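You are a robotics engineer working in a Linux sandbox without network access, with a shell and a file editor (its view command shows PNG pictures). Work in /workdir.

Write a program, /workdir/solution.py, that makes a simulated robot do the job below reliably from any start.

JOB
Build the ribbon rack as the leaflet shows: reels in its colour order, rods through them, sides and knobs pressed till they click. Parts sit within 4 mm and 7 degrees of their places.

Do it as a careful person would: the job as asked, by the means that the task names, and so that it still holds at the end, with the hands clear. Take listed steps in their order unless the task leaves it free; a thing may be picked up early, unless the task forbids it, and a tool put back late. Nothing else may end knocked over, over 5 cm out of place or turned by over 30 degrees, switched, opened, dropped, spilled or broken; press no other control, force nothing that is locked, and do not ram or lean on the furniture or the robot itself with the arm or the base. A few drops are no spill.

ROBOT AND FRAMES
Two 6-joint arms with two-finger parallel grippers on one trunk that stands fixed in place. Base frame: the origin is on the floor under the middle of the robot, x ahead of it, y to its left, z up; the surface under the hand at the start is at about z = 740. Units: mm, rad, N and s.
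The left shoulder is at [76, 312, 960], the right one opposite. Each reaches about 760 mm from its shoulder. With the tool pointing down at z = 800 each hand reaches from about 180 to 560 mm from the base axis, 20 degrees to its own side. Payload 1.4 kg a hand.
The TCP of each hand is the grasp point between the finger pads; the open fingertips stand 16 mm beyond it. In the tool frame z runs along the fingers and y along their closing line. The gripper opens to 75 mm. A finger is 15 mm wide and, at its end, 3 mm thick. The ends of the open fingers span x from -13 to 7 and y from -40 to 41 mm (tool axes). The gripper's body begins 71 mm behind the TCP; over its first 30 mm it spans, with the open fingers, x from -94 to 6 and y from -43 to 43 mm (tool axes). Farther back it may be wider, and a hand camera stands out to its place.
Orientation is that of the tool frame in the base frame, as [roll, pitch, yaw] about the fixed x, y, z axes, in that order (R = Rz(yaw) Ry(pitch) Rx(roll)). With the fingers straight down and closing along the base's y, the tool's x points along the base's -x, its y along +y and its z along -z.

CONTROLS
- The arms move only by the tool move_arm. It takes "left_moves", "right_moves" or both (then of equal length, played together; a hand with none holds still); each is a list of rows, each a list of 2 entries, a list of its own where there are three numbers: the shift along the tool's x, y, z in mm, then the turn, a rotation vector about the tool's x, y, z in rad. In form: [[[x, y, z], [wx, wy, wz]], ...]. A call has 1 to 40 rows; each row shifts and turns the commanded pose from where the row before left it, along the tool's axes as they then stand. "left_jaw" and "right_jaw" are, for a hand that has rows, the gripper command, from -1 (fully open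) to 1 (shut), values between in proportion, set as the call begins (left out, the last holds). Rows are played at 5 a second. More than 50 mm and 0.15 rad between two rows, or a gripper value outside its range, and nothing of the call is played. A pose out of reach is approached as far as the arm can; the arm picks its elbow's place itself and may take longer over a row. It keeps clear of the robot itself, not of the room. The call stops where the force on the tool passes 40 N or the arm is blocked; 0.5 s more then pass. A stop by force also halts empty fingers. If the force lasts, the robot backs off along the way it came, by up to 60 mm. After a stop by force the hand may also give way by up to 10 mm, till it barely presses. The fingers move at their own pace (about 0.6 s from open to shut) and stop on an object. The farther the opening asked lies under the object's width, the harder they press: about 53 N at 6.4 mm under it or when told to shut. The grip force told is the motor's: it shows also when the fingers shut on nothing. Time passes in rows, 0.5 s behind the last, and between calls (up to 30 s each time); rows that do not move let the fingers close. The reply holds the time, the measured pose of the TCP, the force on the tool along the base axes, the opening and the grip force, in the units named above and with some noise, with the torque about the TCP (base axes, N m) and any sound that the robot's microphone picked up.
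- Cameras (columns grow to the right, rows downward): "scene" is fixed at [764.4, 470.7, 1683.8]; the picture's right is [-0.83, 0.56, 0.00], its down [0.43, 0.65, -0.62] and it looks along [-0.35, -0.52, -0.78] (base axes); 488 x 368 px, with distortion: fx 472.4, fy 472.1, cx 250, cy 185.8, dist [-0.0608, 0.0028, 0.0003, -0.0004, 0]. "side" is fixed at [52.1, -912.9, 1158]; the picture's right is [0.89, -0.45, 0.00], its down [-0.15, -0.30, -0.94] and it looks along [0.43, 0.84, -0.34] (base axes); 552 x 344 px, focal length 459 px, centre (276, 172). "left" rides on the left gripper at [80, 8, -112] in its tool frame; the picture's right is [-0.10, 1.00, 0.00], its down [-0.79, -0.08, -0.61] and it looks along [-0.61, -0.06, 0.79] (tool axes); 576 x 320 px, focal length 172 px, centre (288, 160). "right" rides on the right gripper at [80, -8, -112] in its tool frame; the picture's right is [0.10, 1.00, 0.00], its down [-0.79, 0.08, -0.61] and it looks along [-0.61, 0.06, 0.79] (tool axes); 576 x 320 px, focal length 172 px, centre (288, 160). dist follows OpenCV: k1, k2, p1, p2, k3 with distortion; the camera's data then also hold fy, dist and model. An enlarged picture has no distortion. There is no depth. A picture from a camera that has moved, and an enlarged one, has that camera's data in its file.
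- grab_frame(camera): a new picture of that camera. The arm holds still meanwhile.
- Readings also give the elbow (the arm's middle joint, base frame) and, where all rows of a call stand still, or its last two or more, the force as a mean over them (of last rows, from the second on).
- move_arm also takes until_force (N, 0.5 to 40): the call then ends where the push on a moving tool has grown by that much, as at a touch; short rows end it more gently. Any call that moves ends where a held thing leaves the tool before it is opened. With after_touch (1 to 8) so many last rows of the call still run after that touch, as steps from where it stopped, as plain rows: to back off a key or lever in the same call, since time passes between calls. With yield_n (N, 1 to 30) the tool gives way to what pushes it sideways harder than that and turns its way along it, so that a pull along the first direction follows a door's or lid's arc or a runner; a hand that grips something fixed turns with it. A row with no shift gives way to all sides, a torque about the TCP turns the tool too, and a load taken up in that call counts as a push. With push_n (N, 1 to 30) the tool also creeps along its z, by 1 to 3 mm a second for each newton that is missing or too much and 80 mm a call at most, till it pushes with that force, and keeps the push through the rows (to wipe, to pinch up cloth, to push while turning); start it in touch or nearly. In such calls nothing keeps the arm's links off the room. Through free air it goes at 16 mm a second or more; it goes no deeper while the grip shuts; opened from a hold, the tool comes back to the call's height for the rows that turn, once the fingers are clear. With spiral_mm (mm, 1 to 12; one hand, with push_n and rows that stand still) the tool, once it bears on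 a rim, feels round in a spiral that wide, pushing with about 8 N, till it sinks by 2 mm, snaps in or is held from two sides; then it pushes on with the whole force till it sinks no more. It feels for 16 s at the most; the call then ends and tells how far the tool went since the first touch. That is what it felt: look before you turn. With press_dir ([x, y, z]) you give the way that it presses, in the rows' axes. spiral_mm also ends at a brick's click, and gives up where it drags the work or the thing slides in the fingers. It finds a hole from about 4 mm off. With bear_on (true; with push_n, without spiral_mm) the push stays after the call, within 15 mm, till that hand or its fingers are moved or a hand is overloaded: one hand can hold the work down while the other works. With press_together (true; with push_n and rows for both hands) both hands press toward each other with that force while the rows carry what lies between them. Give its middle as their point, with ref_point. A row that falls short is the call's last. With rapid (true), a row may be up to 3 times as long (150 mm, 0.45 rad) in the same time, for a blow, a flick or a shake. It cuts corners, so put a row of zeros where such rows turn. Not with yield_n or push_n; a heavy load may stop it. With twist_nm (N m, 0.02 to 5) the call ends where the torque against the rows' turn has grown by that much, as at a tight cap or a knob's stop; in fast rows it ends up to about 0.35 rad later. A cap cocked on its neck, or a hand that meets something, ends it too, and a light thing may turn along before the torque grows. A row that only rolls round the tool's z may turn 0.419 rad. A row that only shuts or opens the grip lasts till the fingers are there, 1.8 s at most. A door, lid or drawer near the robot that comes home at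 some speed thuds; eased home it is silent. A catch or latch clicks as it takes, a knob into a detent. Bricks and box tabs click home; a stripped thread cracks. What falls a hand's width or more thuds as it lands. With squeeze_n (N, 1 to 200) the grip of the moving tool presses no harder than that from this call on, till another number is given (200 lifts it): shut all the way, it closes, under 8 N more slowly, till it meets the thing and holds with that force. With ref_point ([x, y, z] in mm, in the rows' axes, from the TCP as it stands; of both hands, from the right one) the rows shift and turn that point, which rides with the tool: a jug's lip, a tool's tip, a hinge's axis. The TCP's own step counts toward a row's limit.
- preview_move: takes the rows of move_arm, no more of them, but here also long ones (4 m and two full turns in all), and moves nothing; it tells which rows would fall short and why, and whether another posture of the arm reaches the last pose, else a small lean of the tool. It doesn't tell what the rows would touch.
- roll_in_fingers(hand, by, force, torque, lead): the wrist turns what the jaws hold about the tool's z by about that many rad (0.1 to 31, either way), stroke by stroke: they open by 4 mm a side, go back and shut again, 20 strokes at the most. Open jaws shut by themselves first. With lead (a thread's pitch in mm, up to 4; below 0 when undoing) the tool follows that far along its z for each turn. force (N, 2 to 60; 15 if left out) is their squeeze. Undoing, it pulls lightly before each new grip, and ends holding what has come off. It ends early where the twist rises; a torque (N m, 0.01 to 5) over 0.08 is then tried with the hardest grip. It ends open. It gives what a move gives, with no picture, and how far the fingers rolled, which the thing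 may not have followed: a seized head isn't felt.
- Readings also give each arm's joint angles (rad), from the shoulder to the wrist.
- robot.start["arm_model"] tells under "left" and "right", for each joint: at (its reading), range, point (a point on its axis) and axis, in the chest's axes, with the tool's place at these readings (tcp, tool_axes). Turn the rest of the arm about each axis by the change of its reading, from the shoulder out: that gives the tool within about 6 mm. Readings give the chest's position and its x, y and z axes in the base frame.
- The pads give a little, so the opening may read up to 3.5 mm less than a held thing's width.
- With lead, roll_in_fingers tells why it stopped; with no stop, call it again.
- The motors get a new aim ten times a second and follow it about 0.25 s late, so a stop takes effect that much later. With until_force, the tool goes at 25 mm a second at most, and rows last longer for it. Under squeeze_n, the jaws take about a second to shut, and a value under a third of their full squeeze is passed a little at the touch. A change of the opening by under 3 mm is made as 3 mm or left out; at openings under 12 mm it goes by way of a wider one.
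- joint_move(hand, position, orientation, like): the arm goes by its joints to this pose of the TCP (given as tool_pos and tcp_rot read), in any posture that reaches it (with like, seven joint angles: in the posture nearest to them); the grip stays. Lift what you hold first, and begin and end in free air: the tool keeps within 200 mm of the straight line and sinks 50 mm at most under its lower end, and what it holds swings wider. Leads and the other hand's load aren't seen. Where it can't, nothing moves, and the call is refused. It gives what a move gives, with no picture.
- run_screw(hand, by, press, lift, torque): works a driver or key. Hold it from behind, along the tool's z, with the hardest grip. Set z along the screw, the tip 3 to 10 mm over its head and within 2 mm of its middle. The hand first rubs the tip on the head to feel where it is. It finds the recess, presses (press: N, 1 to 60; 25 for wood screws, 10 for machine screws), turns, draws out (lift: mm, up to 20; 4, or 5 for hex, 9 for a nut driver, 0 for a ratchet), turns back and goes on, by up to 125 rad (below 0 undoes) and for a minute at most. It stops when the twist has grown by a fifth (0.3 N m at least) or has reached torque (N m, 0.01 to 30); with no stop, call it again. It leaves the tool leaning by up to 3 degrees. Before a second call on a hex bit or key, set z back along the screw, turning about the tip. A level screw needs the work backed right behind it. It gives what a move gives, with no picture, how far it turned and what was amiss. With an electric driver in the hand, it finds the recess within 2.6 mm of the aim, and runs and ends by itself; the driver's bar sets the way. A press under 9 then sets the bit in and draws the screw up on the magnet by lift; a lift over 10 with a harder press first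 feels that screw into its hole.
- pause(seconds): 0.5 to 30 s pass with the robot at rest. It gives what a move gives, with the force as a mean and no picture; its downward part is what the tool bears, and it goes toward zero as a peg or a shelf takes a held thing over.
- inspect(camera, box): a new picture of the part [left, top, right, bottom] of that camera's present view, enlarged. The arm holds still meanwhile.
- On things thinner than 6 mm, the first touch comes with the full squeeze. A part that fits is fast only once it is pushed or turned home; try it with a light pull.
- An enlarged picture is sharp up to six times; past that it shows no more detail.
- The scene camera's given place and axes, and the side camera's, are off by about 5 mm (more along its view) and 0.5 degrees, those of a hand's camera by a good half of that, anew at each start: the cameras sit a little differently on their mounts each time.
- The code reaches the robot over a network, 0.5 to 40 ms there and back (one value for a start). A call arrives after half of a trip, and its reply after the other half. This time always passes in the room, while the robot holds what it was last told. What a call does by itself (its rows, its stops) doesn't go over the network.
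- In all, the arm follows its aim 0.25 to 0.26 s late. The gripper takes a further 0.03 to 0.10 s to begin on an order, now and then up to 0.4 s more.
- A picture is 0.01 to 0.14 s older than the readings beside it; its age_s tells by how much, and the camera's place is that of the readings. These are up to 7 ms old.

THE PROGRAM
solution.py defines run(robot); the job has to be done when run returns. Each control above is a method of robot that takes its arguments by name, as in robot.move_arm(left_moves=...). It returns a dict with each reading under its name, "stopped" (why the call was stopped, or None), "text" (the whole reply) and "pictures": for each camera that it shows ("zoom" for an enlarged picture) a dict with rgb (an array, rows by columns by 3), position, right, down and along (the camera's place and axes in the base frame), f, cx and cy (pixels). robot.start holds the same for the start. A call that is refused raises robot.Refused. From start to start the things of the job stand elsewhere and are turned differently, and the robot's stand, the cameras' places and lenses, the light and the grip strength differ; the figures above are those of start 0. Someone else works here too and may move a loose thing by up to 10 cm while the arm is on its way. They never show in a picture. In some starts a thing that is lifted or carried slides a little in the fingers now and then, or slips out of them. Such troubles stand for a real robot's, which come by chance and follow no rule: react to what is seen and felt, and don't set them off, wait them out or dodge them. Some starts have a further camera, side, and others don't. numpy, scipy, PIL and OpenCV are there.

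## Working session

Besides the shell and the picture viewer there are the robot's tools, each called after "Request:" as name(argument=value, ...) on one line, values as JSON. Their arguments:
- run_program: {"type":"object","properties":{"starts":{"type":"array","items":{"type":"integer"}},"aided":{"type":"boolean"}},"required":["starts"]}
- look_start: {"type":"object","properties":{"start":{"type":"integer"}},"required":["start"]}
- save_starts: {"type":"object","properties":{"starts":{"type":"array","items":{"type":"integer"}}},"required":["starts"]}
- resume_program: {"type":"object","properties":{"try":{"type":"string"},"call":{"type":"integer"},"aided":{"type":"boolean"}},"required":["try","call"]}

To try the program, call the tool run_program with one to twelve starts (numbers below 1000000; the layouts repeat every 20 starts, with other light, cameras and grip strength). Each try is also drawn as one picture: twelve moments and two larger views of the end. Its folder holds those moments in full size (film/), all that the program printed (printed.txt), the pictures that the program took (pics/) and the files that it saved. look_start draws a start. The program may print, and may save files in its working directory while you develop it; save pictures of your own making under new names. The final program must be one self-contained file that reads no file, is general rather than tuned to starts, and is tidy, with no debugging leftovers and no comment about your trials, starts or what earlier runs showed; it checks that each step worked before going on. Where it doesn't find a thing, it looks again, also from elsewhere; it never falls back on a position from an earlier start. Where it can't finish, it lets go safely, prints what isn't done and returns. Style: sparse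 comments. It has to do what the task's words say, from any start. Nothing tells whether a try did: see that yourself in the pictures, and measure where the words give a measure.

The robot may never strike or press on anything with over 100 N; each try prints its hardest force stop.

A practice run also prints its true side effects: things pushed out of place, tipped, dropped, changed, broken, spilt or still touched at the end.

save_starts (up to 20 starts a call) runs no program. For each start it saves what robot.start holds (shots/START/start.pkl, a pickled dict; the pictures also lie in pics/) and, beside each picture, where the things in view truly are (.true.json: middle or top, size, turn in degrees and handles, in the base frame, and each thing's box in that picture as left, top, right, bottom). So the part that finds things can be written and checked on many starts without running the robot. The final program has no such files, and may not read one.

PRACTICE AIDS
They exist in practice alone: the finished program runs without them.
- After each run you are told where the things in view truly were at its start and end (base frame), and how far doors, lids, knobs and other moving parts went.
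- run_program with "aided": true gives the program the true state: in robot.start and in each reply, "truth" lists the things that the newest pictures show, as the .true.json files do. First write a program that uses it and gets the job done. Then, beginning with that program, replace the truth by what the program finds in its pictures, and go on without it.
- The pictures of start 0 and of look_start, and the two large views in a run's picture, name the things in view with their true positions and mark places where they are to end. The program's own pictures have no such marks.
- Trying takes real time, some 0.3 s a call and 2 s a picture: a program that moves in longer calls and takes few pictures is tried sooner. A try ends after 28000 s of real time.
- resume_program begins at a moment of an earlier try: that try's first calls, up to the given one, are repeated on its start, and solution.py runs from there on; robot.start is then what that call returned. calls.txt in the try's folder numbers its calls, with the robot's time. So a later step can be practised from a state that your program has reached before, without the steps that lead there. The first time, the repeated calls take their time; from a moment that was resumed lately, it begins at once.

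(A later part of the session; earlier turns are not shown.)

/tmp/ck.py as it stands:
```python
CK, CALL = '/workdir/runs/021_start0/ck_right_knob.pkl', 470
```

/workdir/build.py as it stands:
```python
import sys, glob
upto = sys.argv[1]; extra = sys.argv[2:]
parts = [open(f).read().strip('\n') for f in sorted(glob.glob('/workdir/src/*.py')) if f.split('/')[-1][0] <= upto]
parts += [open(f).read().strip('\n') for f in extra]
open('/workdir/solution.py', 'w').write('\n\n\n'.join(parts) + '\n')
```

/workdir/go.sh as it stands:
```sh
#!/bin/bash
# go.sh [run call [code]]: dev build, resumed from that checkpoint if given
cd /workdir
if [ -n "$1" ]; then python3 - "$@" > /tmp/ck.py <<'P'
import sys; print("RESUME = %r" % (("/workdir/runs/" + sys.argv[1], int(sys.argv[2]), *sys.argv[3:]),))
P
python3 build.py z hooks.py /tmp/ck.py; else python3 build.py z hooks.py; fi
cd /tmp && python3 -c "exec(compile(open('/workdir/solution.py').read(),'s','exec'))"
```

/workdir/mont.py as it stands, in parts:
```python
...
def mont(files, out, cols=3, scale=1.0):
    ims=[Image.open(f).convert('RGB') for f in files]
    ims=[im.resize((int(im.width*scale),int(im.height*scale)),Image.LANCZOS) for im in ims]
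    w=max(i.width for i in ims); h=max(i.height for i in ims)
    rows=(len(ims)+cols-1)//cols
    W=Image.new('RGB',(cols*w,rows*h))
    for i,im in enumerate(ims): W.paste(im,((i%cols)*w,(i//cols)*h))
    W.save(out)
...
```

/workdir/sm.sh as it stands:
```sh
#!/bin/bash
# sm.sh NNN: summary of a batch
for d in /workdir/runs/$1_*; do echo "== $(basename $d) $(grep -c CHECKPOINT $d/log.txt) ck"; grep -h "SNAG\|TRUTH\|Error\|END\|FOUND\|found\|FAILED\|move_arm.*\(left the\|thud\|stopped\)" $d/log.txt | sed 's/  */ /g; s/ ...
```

Request:
run_program(starts=[20,28,37,38], aided=true)

```text
start 20: the program ran to its end; ended at 1359 s after 860 calls; force stops 0; side effects: none; picture: runs/024_start20/film.png
truly, at the start (base frame, mm): rod middle [433.0, 165.0, 769.0], turned -90.0 degrees; rod middle [433.0, -445.0, 769.0], turned -90.0 degrees; red ribbon reel middle [513.0, -305.0, 777.0], turned 180.0 degrees; orange ribbon reel middle [353.0, 25.0, 777.0], turned 180.0 degrees; yellow ribbon reel middle [513.0, 95.0, 777.0], turned 180.0 degrees; green ribbon reel middle [353.0, -375.0, 777.0], turned 180.0 degrees; teal ribbon reel middle [513.0, 25.0, 777.0], turned 180.0 degrees; blue ribbon reel middle [513.0, -375.0, 777.0], turned 180.0 degrees; purple ribbon reel middle [353.0, -305.0, 777.0], turned 180.0 degrees; pink ribbon reel middle [353.0, 95.0, 777.0], turned 180.0 degrees; top rail middle [543.0, -140.0, 764.0], turned -90.0 degrees; rack side middle [433.0, 235.0, 798.0], turned -90.0 degrees; rod knob middle [433.0, 60.0, 761.0], turned 0.0 degrees; rack side middle [433.0, -515.0, 798.0], turned -90.0 degrees; rod knob middle [433.0, -340.0, 761.0], turned 0.0 degrees; rack base middle [394.0, -140.0, 763.0], turned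 -90.0 degrees
truly, at the end (base frame, mm): rod middle [444.0, -142.0, 794.0], turned -179.0 degrees; rod middle [355.0, -142.0, 794.0], turned -180.0 degrees; red ribbon reel middle [354.0, -105.0, 796.0], turned 0.0 degrees; orange ribbon reel middle [355.0, -131.0, 796.0], turned 1.0 degrees; yellow ribbon reel middle [354.0, -156.0, 796.0], turned 0.0 degrees; green ribbon reel middle [354.0, -184.0, 796.0], turned -1.0 degrees; teal ribbon reel middle [445.0, -105.0, 796.0], turned 180.0 degrees; blue ribbon reel middle [444.0, -131.0, 796.0], turned 1.0 degrees; purple ribbon reel middle [444.0, -158.0, 796.0], turned 1.0 degrees; pink ribbon reel middle [443.0, -184.0, 796.0], turned 1.0 degrees; top rail middle [399.0, -144.0, 846.0], turned 90.0 degrees; rack side middle [399.0, -83.0, 803.0], turned -90.0 degrees; rod knob middle [445.0, -221.0, 794.0], turned 1.0 degrees; rack side middle [399.0, -205.0, 803.0], turned -89.0 degrees; rod knob middle [355.0, -221.0, 794.0], turned 0.0 degrees; rack base middle [396.0, -144.0, 763.0], turned -90.0 degrees
The rack is built.

start 28: the program ran to its end; ended at 1109 s after 683 calls; force stops 0; side effects: rr knob0 is still touched; picture: runs/024_start28/film.png
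truly, at the start (base frame, mm): rod middle [483.0, 165.0, 769.0], turned -90.0 degrees; rod middle [483.0, -445.0, 769.0], turned -90.0 degrees; red ribbon reel middle [563.0, -305.0, 777.0], turned 180.0 degrees; orange ribbon reel middle [403.0, 25.0, 777.0], turned 180.0 degrees; yellow ribbon reel middle [563.0, 95.0, 777.0], turned 180.0 degrees; green ribbon reel middle [403.0, -375.0, 777.0], turned 180.0 degrees; teal ribbon reel middle [563.0, 25.0, 777.0], turned 180.0 degrees; blue ribbon reel middle [563.0, -375.0, 777.0], turned 180.0 degrees; purple ribbon reel middle [403.0, -305.0, 777.0], turned 180.0 degrees; pink ribbon reel middle [403.0, 95.0, 777.0], turned 180.0 degrees; top rail middle [593.0, -140.0, 764.0], turned -90.0 degrees; rack side middle [483.0, 235.0, 798.0], turned -90.0 degrees; rod knob middle [483.0, 60.0, 761.0], turned 0.0 degrees; rack side middle [483.0, -515.0, 798.0], turned -90.0 degrees; rod knob middle [483.0, -340.0, 761.0], turned 0.0 degrees; rack base middle [444.0, -140.0, 763.0], turned -90.0 degrees
truly, at the end (base frame, mm): rod middle [495.0, -141.0, 794.0], turned -180.0 degrees; rod middle [405.0, -141.0, 794.0], turned -180.0 degrees; red ribbon reel middle [405.0, -103.0, 796.0], turned 0.0 degrees; orange ribbon reel middle [404.0, -129.0, 796.0], turned 0.0 degrees; yellow ribbon reel middle [404.0, -155.0, 796.0], turned 0.0 degrees; green ribbon reel middle [405.0, -184.0, 796.0], turned 0.0 degrees; teal ribbon reel middle [493.0, -103.0, 795.0], turned -180.0 degrees; blue ribbon reel middle [494.0, -129.0, 796.0], turned -180.0 degrees; purple ribbon reel middle [494.0, -156.0, 796.0], turned 1.0 degrees; pink ribbon reel middle [495.0, -183.0, 795.0], turned 1.0 degrees; top rail middle [593.0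, -140.0, 764.0], turned -90.0 degrees; rack side middle [449.0, -82.0, 803.0], turned -90.0 degrees; rod knob middle [493.0, -233.0, 911.0], turned -1.0 degrees; rack side middle [449.0, -204.0, 803.0], turned -90.0 degrees; rod knob middle [405.0, -220.0, 794.0], turned 0.0 degrees; rack base middle [446.0, -143.0, 763.0], turned -90.0 degrees
Gave up: there is no place for the left knob.
The hands may not be clear: there is no place for the left knob.
Not in the rack: left knob, rail.

start 37: the program ran to its end; ended at 1388 s after 826 calls; force stops 0; side effects: none; picture: runs/024_start37/film.png
truly, at the start (base frame, mm): rod middle [533.0, 165.0, 769.0], turned -90.0 degrees; rod middle [533.0, -445.0, 769.0], turned -90.0 degrees; red ribbon reel middle [613.0, -305.0, 777.0], turned 180.0 degrees; orange ribbon reel middle [453.0, 25.0, 777.0], turned 180.0 degrees; yellow ribbon reel middle [613.0, 95.0, 777.0], turned 180.0 degrees; green ribbon reel middle [453.0, -375.0, 777.0], turned 180.0 degrees; teal ribbon reel middle [613.0, 25.0, 777.0], turned 180.0 degrees; blue ribbon reel middle [613.0, -375.0, 777.0], turned 180.0 degrees; purple ribbon reel middle [453.0, -305.0, 777.0], turned 180.0 degrees; pink ribbon reel middle [453.0, 95.0, 777.0], turned 180.0 degrees; top rail middle [643.0, -140.0, 764.0], turned -90.0 degrees; rack side middle [533.0, 235.0, 798.0], turned -90.0 degrees; rod knob middle [533.0, 60.0, 761.0], turned 0.0 degrees; rack side middle [533.0, -515.0, 798.0], turned -90.0 degrees; rod knob middle [533.0, -340.0, 761.0], turned 0.0 degrees; rack base middle [494.0, -140.0, 763.0], turned -90.0 degrees
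truly, at the end (base frame, mm): rod middle [546.0, -139.0, 794.0], turned -179.0 degrees; rod middle [456.0, -140.0, 794.0], turned -180.0 degrees; red ribbon reel middle [456.0, -102.0, 796.0], turned 0.0 degrees; orange ribbon reel middle [456.0, -129.0, 795.0], turned 0.0 degrees; yellow ribbon reel middle [456.0, -154.0, 796.0], turned 0.0 degrees; green ribbon reel middle [456.0, -180.0, 796.0], turned -180.0 degrees; teal ribbon reel middle [546.0, -102.0, 796.0], turned 180.0 degrees; blue ribbon reel middle [545.0, -127.0, 796.0], turned 180.0 degrees; purple ribbon reel middle [546.0, -155.0, 796.0], turned 2.0 degrees; pink ribbon reel middle [546.0, -180.0, 796.0], turned 1.0 degrees; top rail middle [501.0, -141.0, 846.0], turned -90.0 degrees; rack side middle [501.0, -80.0, 803.0], turned -90.0 degrees; rod knob middle [546.0, -218.0, 794.0], turned 1.0 degrees; rack side middle [500.0, -202.0, 803.0], turned -90.0 degrees; rod knob middle [456.0, -219.0, 794.0], turned 0.0 degrees; rack base middle [497.0, -141.0, 763.0], turned -90.0 degrees
The rack is built.

start 38: the program ran to its end; ended at 851 s after 540 calls; force stops 0; side effects: none; picture: runs/024_start38/film.png
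truly, at the start (base frame, mm): rod middle [433.0, 265.0, 769.0], turned -90.0 degrees; rod middle [433.0, -345.0, 769.0], turned -90.0 degrees; red ribbon reel middle [513.0, -205.0, 777.0], turned 180.0 degrees; orange ribbon reel middle [353.0, 125.0, 777.0], turned 180.0 degrees; yellow ribbon reel middle [513.0, 195.0, 777.0], turned 180.0 degrees; green ribbon reel middle [353.0, -275.0, 777.0], turned 180.0 degrees; teal ribbon reel middle [513.0, 125.0, 777.0], turned 180.0 degrees; blue ribbon reel middle [513.0, -275.0, 777.0], turned 180.0 degrees; purple ribbon reel middle [353.0, -205.0, 777.0], turned 180.0 degrees; pink ribbon reel middle [353.0, 195.0, 777.0], turned 180.0 degrees; top rail middle [520.0, -75.0, 761.0], turned 101.0 degrees; rack side middle [433.0, 335.0, 798.0], turned -90.0 degrees; rod knob middle [433.0, 160.0, 761.0], turned 0.0 degrees; rack side middle [433.0, -415.0, 798.0], turned -90.0 degrees; rod knob middle [433.0, -240.0, 761.0], turned 0.0 degrees; rack base middle [394.0, -40.0, 763.0], turned -90.0 degrees
truly, at the end (base frame, mm): rod middle [406.0, 204.0, 758.0], turned -45.0 degrees; rod middle [433.0, -345.0, 769.0], turned -90.0 degrees; red ribbon reel middle [355.0, -3.0, 795.0], turned 0.0 degrees; orange ribbon reel middle [353.0, -27.0, 796.0], turned 0.0 degrees; yellow ribbon reel middle [353.0, -55.0, 796.0], turned -1.0 degrees; green ribbon reel middle [353.0, -83.0, 796.0], turned 0.0 degrees; teal ribbon reel middle [444.0, -1.0, 796.0], turned 180.0 degrees; blue ribbon reel middle [444.0, -28.0, 796.0], turned 0.0 degrees; purple ribbon reel middle [443.0, -56.0, 796.0], turned 0.0 degrees; pink ribbon reel middle [443.0, -83.0, 796.0], turned 0.0 degrees; top rail middle [306.0, -403.0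, 756.0], turned -90.0 degrees; rack side middle [399.0, 19.0, 803.0], turned -90.0 degrees; rod knob middle [433.0, 160.0, 761.0], turned 0.0 degrees; rack side middle [398.0, -103.0, 803.0], turned -90.0 degrees; rod knob middle [433.0, -240.0, 761.0], turned 0.0 degrees; pink tray middle [558.0, -595.0, 751.0], turned 0.0 degrees
Gave up: the left hand cannot get there.
Not in the rack: left rod, right rod, right knob, left knob, rail.
```

```bash
cd /workdir; ./sm.sh 024 40
```

```text
== 024_start20 20 ck
 SNAG the teal reel does not sit in its place
 TRUTH yellow reel off by [-5.5 0.9 -4.8] at [-45.5 -12.0 45.0] yaw 1.0 tilt 90
 SNAG the yellow reel does not sit in its place
 TRUTH yellow reel off by [0.8 3.1 -3.7] at [-45.5 -12.0 45.0] yaw 1.0 tilt 90
 TRUTH yellow reel off by [0.3 -5.0 3.8] at [-44.5 -19.0 49.0] yaw 25.0 tilt 101
 TRUTH orange reel off by [1.3 -5.6 3.7] at [-43.5 7.0 49.0] yaw 99.0 tilt 79
 TRUTH right rod off by [0.3 0.9 6.3] at [-44.5 39.0 46.0] yaw -178.0 tilt 86
 TRUTH orange reel off by [0.4 -3.6 2.7] at [-44.5 9.0 48.0] yaw 111.0 tilt 82
 TRUTH orange reel off by [0.4 -5.5 3.7] at [-44.5 7.0 49.0] yaw 104.0 tilt 78
 TRUTH yellow reel off by [1.5 -4.0 3.7] at [-43.5 -18.0 49.0] yaw 21.0 tilt 97
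 TRUTH orange reel off by [1.4 -4.5 2.7] at [-43.5 8.0 48.0] yaw 116.0 tilt 82
 TRUTH green reel off by [1.4 -3.4 4.8] at [-43.5 -44.0 50.0] yaw 127.0 tilt 86
 TRUTH yellow reel off by [1.4 -5.9 5.7] at [-43.5 -20.0 51.0] yaw 27.0 tilt 100
 TRUTH orange reel off by [1.4 -5.3 3.7] at [-43.5 7.0 49.0] yaw 105.0 tilt 79
 SNAG the right rod sticks
 TRUTH green reel off by [1.4 -0.3 -0.3] at [-43.5 -41.0 45.0] yaw -1.0 tilt 90
 TRUTH yellow reel off by [1.4 1.2 -0.3] at [-43.5 -13.0 45.0] yaw 0.0 tilt 90
 TRUTH orange reel off by [1.4 -0.2 0.7] at [-43.5 12.0 46.0] yaw 2.0 tilt 90
 TRUTH right rod off by [-1.5 -0.2 2.1] at [-48.5 160.0 68.0] yaw -180.0 tilt 90
 TRUTH yellow reel off by [2.1 -5.0 2.7] at [-42.5 -20.0 48.0] yaw 27.0 tilt 101
 TRUTH yellow reel off by [1.2 -5.0 2.7] at [-43.5 -20.0 48.0] yaw 23.0 tilt 98
 TRUTH yellow reel off by [2.2 -5.0 2.7] at [-42.5 -20.0 48.0] yaw 23.0 tilt 98
 SNAG the right rod sticks
 TRUTH yellow reel off by [0.2 1.1 -0.3] at [-44.5 -14.0 45.0] yaw 0.0 tilt 90
END took 2640 cpu 206 {'joint_move': 18, 'move_arm': 2161, 'inspect': 187, 'grab_frame': 49, 'pause': 20} 1359.1 860 ['the teal reel does not sit in its place', 'the yell
== 024_start28 25 ck
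 SNAG the blue reel does not go in
 TRUTH yellow reel off by [-0.2 2.2 -8.8] at [-48.5 168.0 41.0] yaw 178.0 tilt 91
 TRUTH yellow reel off by [0.8 -0.5 0.0] at [-43.5 163.0 27.0] yaw -180.0 tilt 90
 SNAG the right rod sticks
 SNAG the grip on the knob missed
 SNAG the right hand cannot get there
 SNAG there is no place for the left knob
 SNAG there is no place for the left knob
 SNAG there is no place for the left knob
 SNAG there is no place for the left knob
 SNAG there is no place for the left knob
 SNAG there is no place for the left knob
 SNAG there is no place for the left knob
 SNAG there is no place for the left knob
 SNAG there is no place for the left knob
END took 2011 cpu 150 {'joint_move': 34, 'move_arm': 1618, 'inspect': 115, 'grab_frame': 51, 'pause': 43} 1109.3 683 ['the blue reel does not go in', 'the right rod stick
== 024_start37 24 ck
 SNAG a move was cut short: out of reach
 SNAG the teal reel does not go in
 TRUTH teal reel off by [1.9 -4.8 -7.8] at [46.5 41.0 46.0] yaw -174.0 tilt 88
 SNAG the teal reel does not go in
 TRUTH teal reel off by [2.4 -8.5 2.5] at [-45.5 -175.0 55.0] yaw -112.0 tilt 26
 TRUTH teal reel off by [3.0 0.4 -2.3] at [-44.5 -175.0 54.0] yaw -112.0 tilt 26
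 SNAG the red reel does not go in
 SNAG the orange reel does not go in
 SNAG the orange reel does not sit in its place
 SNAG the left side does not find its slot
 TRUTH right side off by [-1.8 1.0 -11.1] at [28.5 -374.0 81.0] yaw -91.0 tilt 2
 TRUTH right side off by [2.7 -0.8 -8.8] at [2.5 -61.0 70.0] yaw -90.0 tilt 8
 TRUTH right side off by [5.4 -0.4 -1.2] at [5.5 -61.0 68.0] yaw -90.0 tilt 5
 SNAG the right side does not go into its slot
END took 2572 cpu 187 {'joint_move': 30, 'move_arm': 2107, 'inspect': 130, 'grab_frame': 86, 'pause': 34} 1387.7 826 ['a move was cut short: out of reach', 'the teal reel
== 024_start38 21 ck
 TRUTH rail off by [-22.5 -35.0 -3.0] at [122.5 -35.0 11.0] yaw 101.0 tilt 32
 found p9 ag 0.02 [121.8 -35.0 11.1] [-172.5 -16.6 -38.9] [0.7 -0.0 -0.1]
 TRUTH rail off by [0.7 -0.0 -0.1] at [122.5 -35.0 11.0] yaw 101.0 tilt 32
 TRUTH rail off by [-15.0 23.4 45.9] at [124.5 -34.0 12.0] yaw 102.0 tilt 34
 TRUTH rail off by [5.9 19.2 46.9] at [-87.5 -325.0 80.0] yaw -92.0 tilt 52
 TRUTH rail off by [0.7 17.6 48.4] at [-91.5 -327.0 65.0] yaw -90.0 tilt 54
 TRUTH rail off by [0.4 6.8 37.5] at [-91.5 -343.0 51.0] yaw -90.0 tilt 37
 TRUTH rail off by [1.3 -12.1 0.2] at [-91.5 -363.0 6.0] yaw -90.0 tilt 0
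 SNAG the purple reel does not go in
 SNAG the orange reel does not go in
 SNAG the yellow reel does not go in
 SNAG the left side does not find its slot
 TRUTH left rod off by [0.7 1.4 8.3] at [43.5 145.0 41.0] yaw -177.0 tilt 88
 TRUTH left rod off by [0.3 -0.4 5.8] at [44.5 148.0 46.0] yaw -178.0 tilt 88
 TRUTH left rod off by [-0.1 -0.5 7.6] at [46.5 148.0 50.0] yaw -178.0 tilt 85
 TRUTH left rod off by [0.4 -0.2 12.6] at [44.5 148.0 54.0] yaw -178.0 tilt 82
 TRUTH left rod off by [1.3 -0.4 17.6] at [45.5 146.0 60.0] yaw -177.0 tilt 77
 TRUTH left rod off by [0.0 2.0 22.4] at [47.5 145.0 64.0] yaw -176.0 tilt 73
 TRUTH left rod off by [0.7 5.3 29.3] at [48.5 114.0 75.0] yaw -175.0 tilt 67
 TRUTH left rod off by [1.4 8.0 34.3] at [48.5 96.0 80.0] yaw -174.0 tilt 63
 TRUTH left rod off by [1.2 10.5 40.5] at [51.5 79.0 87.0] yaw -173.0 tilt 57
 TRUTH left rod off by [0.6 18.5 49.1] at [49.5 66.0 97.0] yaw -172.0 tilt 48
 TRUTH left rod off by [-0.1 26.3 57.0] at [51.5 63.0 101.0] yaw -170.0 tilt 40
 TRUTH left rod off by [1.3 30.8 59.6] at [50.5 61.0 105.0] yaw -170.0 tilt 36
 TRUTH left rod off by [-0.5 33.8 63.3] at [48.5 61.0 107.0] yaw -169.0 tilt 32
 TRUTH left rod off by [0.1 38.3 67.5] at [50.5 60.0 111.0] yaw -170.0 tilt 28
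 TRUTH left rod off by [0.7 45.7 70.0] at [50.5 61.0 114.0] yaw -169.0 tilt 22
 SNAG the left rod sticks
 TRUTH left rod off by [-1.4 -1.7 -2.6] at [47.5 220.0 138.0] yaw -170.0 tilt 21
 TRUTH left rod off by [1.1 3.7 -7.5] at [46.5 159.0 40.0] yaw 176.0 tilt 113
 SNAG the left hand cannot get there
 SNAG the left hand cannot get there
 SNAG the left hand cannot get there
 SNAG the left hand cannot get there
 SNAG the left hand cannot get there
 SNAG the left hand cannot get there
 TRUTH left rod off by [-0.7 -1.9 -4.1] at [10.5 237.0 36.0] yaw -48.0 tilt 114
 TRUTH left rod off by [2.1 1.6 9.7] at [13.5 242.0 20.0] yaw -46.0 tilt 101
 TRUTH left rod off by [-2.9 4.1 -0.1] at [8.5 244.0 8.0] yaw -45.0 tilt 92
END took 1605 cpu 111 {'joint_move': 51, 'move_arm': 1243, 'inspect': 94, 'grab_frame': 49, 'pause': 58} 850.7 540 ['the purple reel does not go in', 'the orange reel doe
```

```bash
cd /workdir && cat > lg.sh <<'E'
#!/bin/bash
# lg.sh RUN [from call] [to call] [width]
awk -v a=${2:-0} -v b=${3:-99999} '{ if (match($0,/#[0-9]+/)) n=substr($0,RSTART+1,RLENGTH-1)+0; if (n>=a && n<=b) print }' /workdir/runs/$1/log.txt | sed 's/  */ /g; s/\[ /[/g; s/ look / /; s/ ag 0\./ ./; s/-0\.0/0/g; s/\.0\b//g' | grep -v "^ glide x1 miss\|~~~\|\^\^\^\|^ jaws\|CHECKPOINT" | cut -c1-${4:-170}
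E
./lg.sh 024_start37 0 330
```

```text
#0 t0 prepare
 #4 t12 wake left
 mount p1 .75 [-0.5 -0.6 0.3] [0 0.1 0]
 #10 l p2 .92 d8.9 b0.96
 #12 l p3 .83 d1.8 b0.97
 #13 t31 wake right
 mount p4 .75 [1 -0.9 0.5] [-0.1 0.2 0.1]
 #19 r p5 .82 d7.8 b0.91
 #21 r p6 .86 d1.4 b0.96
 #23 t47 pick rail right cost 12.3 w22 z[0.5 0 -0.9] rest [-90 -345]
 #26 r p7 .79 d2.6 b0.88 | 0.89 [144.9 0.4 14] r [0 0 -0.2]
 #28 r p8 .80 d1.1 b0.77 | 0.82 [145.2 0.1 14] r [0.1 0 0]
 settle x1 miss [-0.1 -0.5 0.6] [0 -0.1 0.5]
 #32 r p9 .60 d0.8 b0.68 | 0.43 [146.6 0.9 15.5] r [1.1 -28.9 0.3] slip 0.7 err [1 -0.9 -1.5]
 #33 t66 put_down right
 #35 r p10 .54 d3.9 b0.60 | 0.48 [-89.5 -341.6 31.9] r [0.1 0.7 -0.2] slip -0.7 err [2.2 -2.1 0.1]
 #37 r p11 .53 d1.1 b0.60 | 0.50 [-85.9 -346.8 15.5] r [-0.6 -0.4 0.1] slip -0.3
 settle x1 miss [0.5 0.1 -1.9] [0.1 -0.1 -0.2]
 #40 r p12 .55 d0.9 b0.60 | 0.44 [-87.2 -347 10] r [-0.5 -0.4 0.4] slip -0.4
 #43 r p13 .55 d1.4 b0.60 | 0.72 [-92.9 -346.5 5.9] r [0.4 -0.1 0.8]
#43 t81 install pink reel
 #44 t81 pick pink reel right cost 4.4 w54 z[0 0.6 -0.8] rest None
 #48 r p14 .68 d2.9 b0.60 | 0.77 [-45.2 235.8 27] r [0.1 -0.6]
 #50 r p15 .66 d0.8 b0.60 | 0.67 [-45.1 235.7 27] r [0.3 0.2]
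 #53 r p16 .52 d1.3 b0.60 | 0.47 [-45 233.9 27.1] r [-1.3 0.1] slip 1.7
 #54 t103 set_reel right
 #56 r p17 .76 d0.6 b0.89 | 0.63 [45.1 -26.9 84.5] r [-14 -0.8] slip -0.3
 #58 r p18 .78 d0.7 b0.90 | 0.72 [43.9 -33.1 59.7] r [-12.6 -0.7] slip -1.5
 #60 r p19 .72 d1.4 b0.74 | 0.69 [45.9 -39.3 45.9] r [1.5 -0.1] slip -1.4
 #63 r p20 .79 d0.7 b0.86 | 0.82 [45 -39.8 46.4] r [1 1.4]
#63 t119 install purple reel
 #64 t119 pick purple reel right cost 5.5 w54 z[0 0.5 -0.9] rest None
 #67 r p21 .77 d1.2 b0.87 | 0.86 [-45.2 -163.3 27] r [-0.1 0.1] err [0.7 -1.7 1]
 #69 r p22 .75 d2.3 b0.79 | 0.84 [-45.1 -163.7 27] r [0 -0.1]
 #72 r p23 .66 d1.7 b0.71 | 0.65 [-45 -163.9 27.1] r [-0.4 0.2] slip 0.5
 #73 t134 set_reel right
 #75 r p24 .73 d1 b0.87 | 0.44 [44.8 3.1 101.4] r [-12.5 -1.2] slip -1.5
 #77 r p25 .71 d0.2 b0.81 | 0.67 [44.7 -7.1 64.5] r [-13.7 -1] slip -0.3
 #79 r p26 .77 d0.8 b0.87 | 0.61 [46.7 -12.7 46] r [-1.6 -0.1] slip 1.4
 #82 r p27 .79 d1 b0.86 | 0.66 [45 -13.1 46.1] r [-2.1 0.5]
#82 t153 install blue reel
 missing p28 .85 {'rail': np.float64(0.13)}
 #85 t159 pick blue reel right cost 9.9 w21 z[0.5 0 -0.9] rest [-45 -165]
 #88 r p29 .59 d1.4 b0.71 | 0.71 [116.7 -234.9 27] r [0 -0.7]
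 #90 r p30 .72 d0.5 b0.60 | 0.72 [116.1 -234.5 27] r [0.1 0.5]
 #93 r p31 .68 d0.4 b0.60 | 0.84 [115.9 -233.8 26.6] r [-0.2 0.4] slip 0
 #94 t179 put_down right
 #96 r p32 .63 d2.3 b0.84 | 0.82 [-47 -163.8 51.7] r [-0.2 -0.3] slip 0
 #98 r p33 .62 d1 b0.80 | 0.84 [-44.6 -165.4 37.7] r [-0.5 0.2] slip 0
 #100 r p34 .60 d0 b0.80 | 0.79 [-44.9 -166 26.9] r [-0.4 0.3] slip 0
 #103 r p35 .69 d1.2 b0.85 | 0.73 [-45.9 -165.5 26.8] r [0.3 -1.6]
 #103 t188 pick blue reel right cost 6.3 w54 z[0 0.6 -0.8] rest None
 #106 r p36 .76 d0.7 b0.85 | 0.84 [-45.8 -163.9 27] r [-1 0.5] err [0.3 -2.1 0]
 #108 r p37 .76 d0.8 b0.84 | 0.81 [-46 -164.4 27] r [-0.4 0.4]
 settle x1 miss [-1 -0.8 -0.3] [0 0.1 0]
 #112 r p38 .64 d0.1 b0.89 | 0.46 [-45.6 -165.5 27.6] r [0.4 0.3] slip -0.7
 #113 t207 set_reel right
 #115 r p39 .70 d0.8 b0.88 | 0.31 [43.9 30.1 98.1] r [-12.9 -0.5] slip -1.9
 #117 r p40 .62 d2 b0.87 | 0.17 [45.4 19.8 66.4] r [-13.2 -0.6] slip -0.5
 #117 t216 find_in_hand right
 refit 0.38 [44.8 11.1 71.9] [-5.6 -0.4] 1 views
 #119 r p41 .63 d0.2 b0.88 | 0.19 [45.7 20 66.3] r [-13.1 -0.5] slip -0.6
 #121 r p42 .72 d0.9 b0.85 | 0.26 [46.5 15.4 46.3] r [0 0] slip 0.2
 #121 t224 find_in_hand right
 refit 0.21 [45.4 3.3 49.1] [-21.9 -0.4] 1 views
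 #123 r p43 .74 d0.1 b0.87 | 0.35 [46.4 15.5 46] r [1 0] slip -0.8
 #126 r p44 .81 d1.4 b0.86 | 0.66 [45 14.3 46] r [0.1 -1]
#126 t230 install teal reel
 missing p45 .82 {'rail': np.float64(0.18)}
 #129 t236 pick teal reel right cost 13.5 w54 z[0.3 0.7 -0.7] rest [-45 235]
 #132 r p46 .75 d0.8 b0.85 | 0.84 [115.4 167 27] r [-0.1 -0.3] err [0.1 -2 1]
 #134 r p47 .70 d0.7 b0.82 | 0.78 [115.3 166.9 27.1] r [-0.3 -0.3] err [0.2 -1.9 0.9]
 settle x1 miss [-1.6 -0.1 -0.8] [0 0.3 0]
 #138 r p48 .62 d0.4 b0.66 | 0.69 [114.5 167.2 27.3] r [0.9 0.2] slip -1.1
 #139 t260 put_down right
 #141 r p49 .59 d0.8 b0.60 | 0.71 [-47.3 233 48.3] r [-0.6 0] slip -0.3
 #143 r p50 .55 d1.1 b0.60 | 0.53 [-49.2 233.4 34.5] r [-0.1 -0.1] slip -0.2
 settle x1 miss [0.2 -0.5 -0.1] [0.1 0.2 -0.3]
 #146 r p51 .46 d0.3 b0.60 | 0.33 [-44.8 235.5 27.8] r [0.2 0.2] slip -0.2
 #149 r p52 .69 d1.4 b0.60 | 0.86 [-44.7 235.5 26.9] r [-1.4 0.7]
 #149 t273 pick teal reel right cost 7.7 w54 z[0 0.6 -0.8] rest None
 #150 move_arm right hand out of reach, approached as far as the arm can: row 1 (row 1: the arm can't take that pose from this posture; short by 0 mm and 0.052 rad)
 SNAG a move was cut short: out of reach
#151 t276 recover
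#154 t279 install teal reel
 #155 t279 pick teal reel right cost 7.7 w54 z[0 0.6 -0.8] rest None
 #158 r p53 .71 d1.1 b0.60 | 0.88 [-44.2 235.4 26.8] r [-1.6 0]
 #160 r p54 .72 d1.6 b0.60 | 0.79 [-44.4 235.3 27] r [-0.2 0.6]
 settle x1 miss [1.3 0.3 -4.6] [0 0.2 -0.2]
 settle x1 miss [-0.2 -0.3 0.4] [-0.4 0 -0.1]
 #165 r p55 .53 d0.7 b0.60 | 0.43 [-45 234.6 27] r [-1.1 0.3] slip 0.9
 #166 t296 set_reel right
 #168 r p56 .81 d0.8 b0.88 | 0.77 [45.2 55.8 106.2] r [-13.1 -0.9] slip -0.7
 #170 r p57 .76 d0.4 b0.94 | 0.68 [43.9 46.6 58] r [-12.1 0] slip -2.2
 settle x3 miss [-0.2 -0.4 1] [-0.4 0.1 0.2]
 #175 r p58 .76 d0.5 b0.90 | 0.55 [45.3 41.5 54.4] r [1.1 -0.7] slip -0.7
 SNAG the teal reel does not go in
#175 t315 recover
#179 t321 install teal reel
 missing p59 .81 {'rail': np.float64(0.27)}
 #182 t327 set_reel right
 #184 r p60 .83 d0.8 b0.88 | 0.80 [42.8 55.2 103.3] r [-14.6 -0.2] slip 0.5 err [0.3 1.1 -2.4]
 #186 r p61 .71 d0.5 b0.91 | 0.55 [40.9 43.1 52] r [-14.5 0.1] slip -0.2
 settle x2 miss [1.3 0.3 3.8] [0.2 -0.1 0.1]
 #190 r p62 .71 d0.4 b0.86 | 0.25 [45.4 39.3 46.7] r [-0.8 -0.6] slip 0.6 err [0.9 1.9 -0.7]
 #190 t348 find_in_hand right
 refit 0.41 [44.2 45.8 53.6] [61.3 -0.5] 1 views
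 TRUTH teal reel off by [1.9 -4.8 -7.8] at [46.5 41 46] yaw -174 tilt 88
 #192 r p63 .71 d0.4 b0.83 | 0.38 [45.6 46.4 53.8] r [61.7 -0.3] slip -0.8 err [1.6 -5 -7.9]
 SNAG the teal reel does not go in
#192 t348 recover
#196 t356 install teal reel
 #197 t356 put_down right
 TRUTH teal reel off by [2.4 -8.5 2.5] at [-45.5 -175 55] yaw -112 tilt 26
 #199 r p64 .45 d0.9 b0.89 | 0.13 [-47.3 -165.8 52.3] r [-1.8 0] slip 1.7 err [2.9 -9.6 2.7]
 #199 t362 find_in_hand right
 refit 0.87 [-45.3 -174.7 55.6] [-65 0.4] 1 views
 TRUTH teal reel off by [3 0.4 -2.3] at [-44.5 -175 54] yaw -112 tilt 26
 #201 r p65 .57 d1.2 b0.88 | 0.62 [-46 -175.4 56.2] r [-64.8 0.8] slip -0.2 err [1.9 0.1 -2.2]
 #203 r p66 .59 d1.1 b0.82 | 0.65 [-39.5 -166.7 42.2] r [0.8 -0.1] slip -0.8
 settle x1 miss [0 -0.3 -0.9] [-0.2 -0.1 0.1]
 #206 r p67 .55 d0.6 b0.81 | 0.39 [-44.7 -165.7 27.6] r [0.8 -0.2] slip -0.5 err [0.3 1.9 -0.6]
 #209 r p68 .79 d1.4 b0.86 | 0.82 [-45.8 -162.1 27.2] r [-1 -0.1]
 #209 t376 pick teal reel right cost 7 w54 z[0 0.6 -0.8] rest None
 #212 r p69 .76 d1 b0.86 | 0.76 [-45.8 -162 26.9] r [-1.1 0.6]
 #214 r p70 .74 d0.3 b0.82 | 0.79 [-45.9 -162.2 26.8] r [0.6 -0.6]
 settle x1 miss [-0.3 0 -0.1] [0.1 0.1 0]
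 #218 r p71 .55 d0.2 b0.89 | 0.30 [-46.5 -162.5 27.6] r [1.6 -0.8] slip -0.9 err [0.7 -2.1 -0.5]
 #219 t392 set_reel right
 #221 r p72 .83 d0.8 b0.87 | 0.82 [44.1 57.1 103.7] r [-14.3 0.1] slip 0
 #223 r p73 .73 d1.7 b0.92 | 0.56 [41.3 43 56.5] r [-12.8 0.4] slip -1.6
 settle x1 miss [1.4 1 1.9] [0.4 -0.3 0]
 #226 r p74 .74 d0.9 b0.95 | 0.29 [45.8 39.8 45.6] r [-2.5 -0.5] slip 2.2
 #229 r p75 .81 d0.6 b0.88 | 0.75 [44.5 40.5 45.6] r [-3.2 0.5] err [2 -0.5 0.4]
#229 t412 install red reel
 #230 t412 pick red reel right cost 5.7 w54 z[0.2 0 -1] rest None
 #233 r p76 .58 d1.1 b0.80 | 0.73 [115.7 -164.3 27] r [0 -0.2]
 #235 r p77 .76 d0.9 b0.67 | 0.82 [115.1 -164 27] r [0.4 0.1]
 #238 r p78 .77 d1 b0.70 | 0.79 [117.4 -165.1 27.8] r [0.3 0.1] slip 0
 #239 t429 set_reel right
 #241 r p79 .76 d1.6 b0.82 | 0.69 [-48.5 24.5 86.3] r [11.3 -0.5] slip 2.1 err [3.2 0.1 0.7]
 #243 r p80 .71 d0.5 b0.77 | 0.76 [-42.6 34.1 62.9] r [15.2 0.3] slip -1.1 err [2.1 0.1 0.1]
 settle x1 miss [-0.2 0.1 -1.5] [0.1 0.2 0]
 #246 r p81 .75 d0.9 b0.88 | 0.72 [-44.7 37 52.7] r [-0.1 -0.3] slip -0.2
 SNAG the red reel does not go in
#246 t444 recover
#250 t450 install red reel
 #251 t450 set_reel right
 #253 r p82 .77 d1.4 b0.85 | 0.66 [-43.5 24.4 95.2] r [12.6 -0.5] slip 1.1 err [3.2 0.7 0.8]
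 #255 r p83 .70 d0.5 b0.79 | 0.72 [-43.9 34.1 63] r [15.4 -0.2] slip -1
 #257 r p84 .72 d0.7 b0.86 | 0.67 [-45.7 38.9 46] r [1.8 -0.3] slip -1.3
 #260 r p85 .73 d0.5 b0.80 | 0.69 [-46.7 39.1 45.9] r [1.2 -1.6]
#260 t464 install orange reel
 #261 t464 pick orange reel right cost 4.4 w54 z[0 0.4 -0.9] rest None
 #264 r p86 .72 d1.4 b0.60 | 0.89 [-44.9 166.5 27] r [-0.2 -0.2]
 #266 r p87 .70 d0.8 b0.60 | 0.82 [-45 166.3 27] r [0 0.2]
 settle x1 miss [-0.6 1.2 0.6] [0.3 0.2 0.4]
 #270 r p88 .71 d0.8 b0.60 | 0.78 [-44.8 165.6 27.5] r [1.3 0.9] slip -1.4
 #271 t480 set_reel right
 #273 r p89 .78 d1.5 b0.86 | 0.65 [-48.4 -4.2 98.1] r [13.4 -0.1] slip 0.8 err [3.3 -0.5 0.9]
 #275 r p90 .72 d0.3 b0.74 | 0.70 [-43.9 6.9 62.9] r [14.7 0.1] slip -0.8 err [2.8 -0.7 0.1]
 #277 r p91 .68 d0.9 b0.71 | 0.70 [-44.4 12 52.8] r [0.4 -0.5] slip -0.3 err [2 -0.6 0.2]
 SNAG the orange reel does not go in
#277 t493 recover
#281 t499 install orange reel
 #282 t499 set_reel right
 #284 r p92 .77 d1.1 b0.86 | 0.60 [-44 -6.3 103.9] r [12.7 -0.4] slip 0.3 err [2.9 1.9 0.1]
 #286 r p93 .70 d0.5 b0.72 | 0.68 [-45.3 8.5 62.7] r [14.4 -0.3] slip 0 err [2.2 1.1 0.3]
 #288 r p94 .68 d0.9 b0.73 | 0.72 [-44.9 12.5 47.6] r [1.5 0.1] slip -0.9
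 #291 r p95 .76 d0.3 b0.84 | 0.61 [-46.6 10.4 47.4] r [0.7 -0.5] err [2.1 1.6 -1.4]
 SNAG the orange reel does not sit in its place
#291 t514 recover
#294 t517 install orange reel
 #295 t517 pick orange reel right cost 1.6 w54 z[0 0.1 -1] rest None
 #299 r p96 .68 d1.5 b0.80 | 0.65 [-45.7 12.2 47.2] r [0.9 0.5]
 #301 r p97 .78 d1.3 b0.78 | 0.88 [-45.5 13 46.6] r [1.3 0.6]
 settle x1 miss [1.5 0.7 0.5] [0.2 -0.4 0.3]
 #305 r p98 .75 d0.3 b0.73 | 0.85 [-45.4 13.6 45.9] r [1.3 0.5] slip 0.3 err [1.6 -1.6 -0.9]
 #306 t542 set_reel right
 #308 r p99 .67 d1.2 b0.69 | 0.61 [-45.8 -6.7 100.7] r [12.4 -0.3] slip -1 err [1.9 0.7 -0.7]
 #310 r p100 .81 d0.7 b0.83 | 0.76 [-44.4 8.6 62.7] r [13.9 0] slip -1.2
 #312 r p101 .78 d0.5 b0.74 | 0.92 [-43.7 12.8 46.8] r [0.7 0.3] slip 1
 #315 r p102 .73 d1 b0.80 | 0.71 [-44.4 12.7 46.7] r [1 0.1] err [0.9 -0.7 -1.7]
#315 t556 install yellow reel
 #316 t556 pick yellow reel left cost 8.2 w21 z[0.6 0 -0.8] rest [-45 165]
 #320 l p103 .75 d1.2 b0.90 | 0.77 [114.1 234.5 27] r [0 -1.9]
 #322 l p104 .78 d1.6 b0.60 | 0.75 [113.8 235.1 27.1] r [0.1 -0.2]
 #325 l p105 .69 d1 b0.60 | 0.68 [114.3 237 27.2] r [-0.5 0.1] slip 0
 #326 t587 put_down left
 #328 l p106 .78 d1.8 b0.82 | 0.79 [-44.9 165.6 54.3] r [0.5 -0.7] slip -0.4
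 #330 l p107 .77 d0.7 b0.81 | 0.83 [-44 165.5 35.5] r [0.1 -0.2] slip 0
 settle x1 miss [1 0.4 -0.9] [0 0 0.1]
```

```bash
cd /workdir && cat mont.py; python3 mont.py v/a.png 2 runs/024_start37/ov/040.jpg runs/024_start37/ov/062.jpg runs/024_start37/ov/039.jpg runs/024_start37/ov/081.jpg 2>&1 | tail -3
```

```text
import sys
from PIL import Image
def mont(files, out, cols=3, scale=1.0):
    ims=[Image.open(f).convert('RGB') for f in files]
    ims=[im.resize((int(im.width*scale),int(im.height*scale)),Image.LANCZOS) for im in ims]
    w=max(i.width for i in ims); h=max(i.height for i in ims)
    rows=(len(ims)+cols-1)//cols
    W=Image.new('RGB',(cols*w,rows*h))
    for i,im in enumerate(ims): W.paste(im,((i%cols)*w,(i//cols)*h))
    W.save(out)
if __name__=='__main__':
    mont(sys.argv[4:],sys.argv[1],int(sys.argv[2]),float(sys.argv[3]))
    mont(sys.argv[4:],sys.argv[1],int(sys.argv[2]),float(sys.argv[3]))
                                                   ~~~~~^^^^^^^^^^^^^
ValueError: could not convert string to float: 'runs/024_start37/ov/040.jpg'
```

```bash
cd /workdir && cat > ov.sh <<'E'
#!/bin/bash
# ov.sh RUN cols scale pic...
r=$1; c=$2; s=$3; shift 3; python3 /workdir/mont.py /workdir/v/a.png $c $s $(for p in "$@"; do echo /workdir/runs/$r/ov/$p.jpg; done)
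E
chmod +x ov.sh; ./ov.sh 024_start37 2 0.65 040 062 039 081
```

```text
(no output)
```

View /workdir/v/a.png

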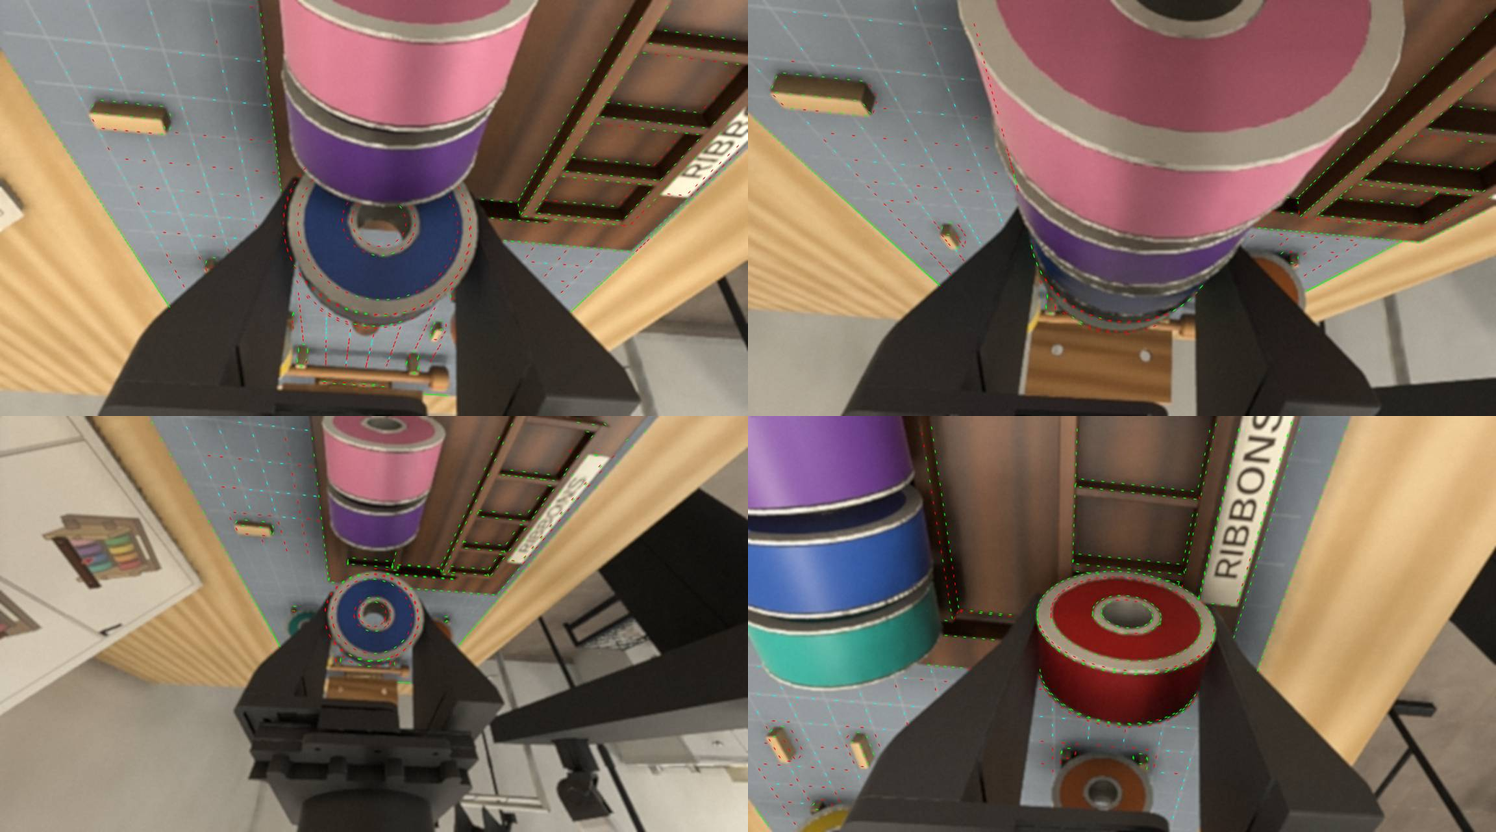

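```bash
cd /workdir && python3 -c "
from PIL import Image
a=Image.open('runs/024_start37/ov/040.jpg').crop((420,240,760,540)).resize((850,750),Image.LANCZOS)
b=Image.open('runs/024_start37/ov/039.jpg').crop((490,220,660,390)).resize((750,750),Image.LANCZOS)
W=Image.new('RGB',(1600,750)); W.paste(a,(0,0)); W.paste(b,(850,0)); W.save('v/a.png')"
```

```text
(no output)
```

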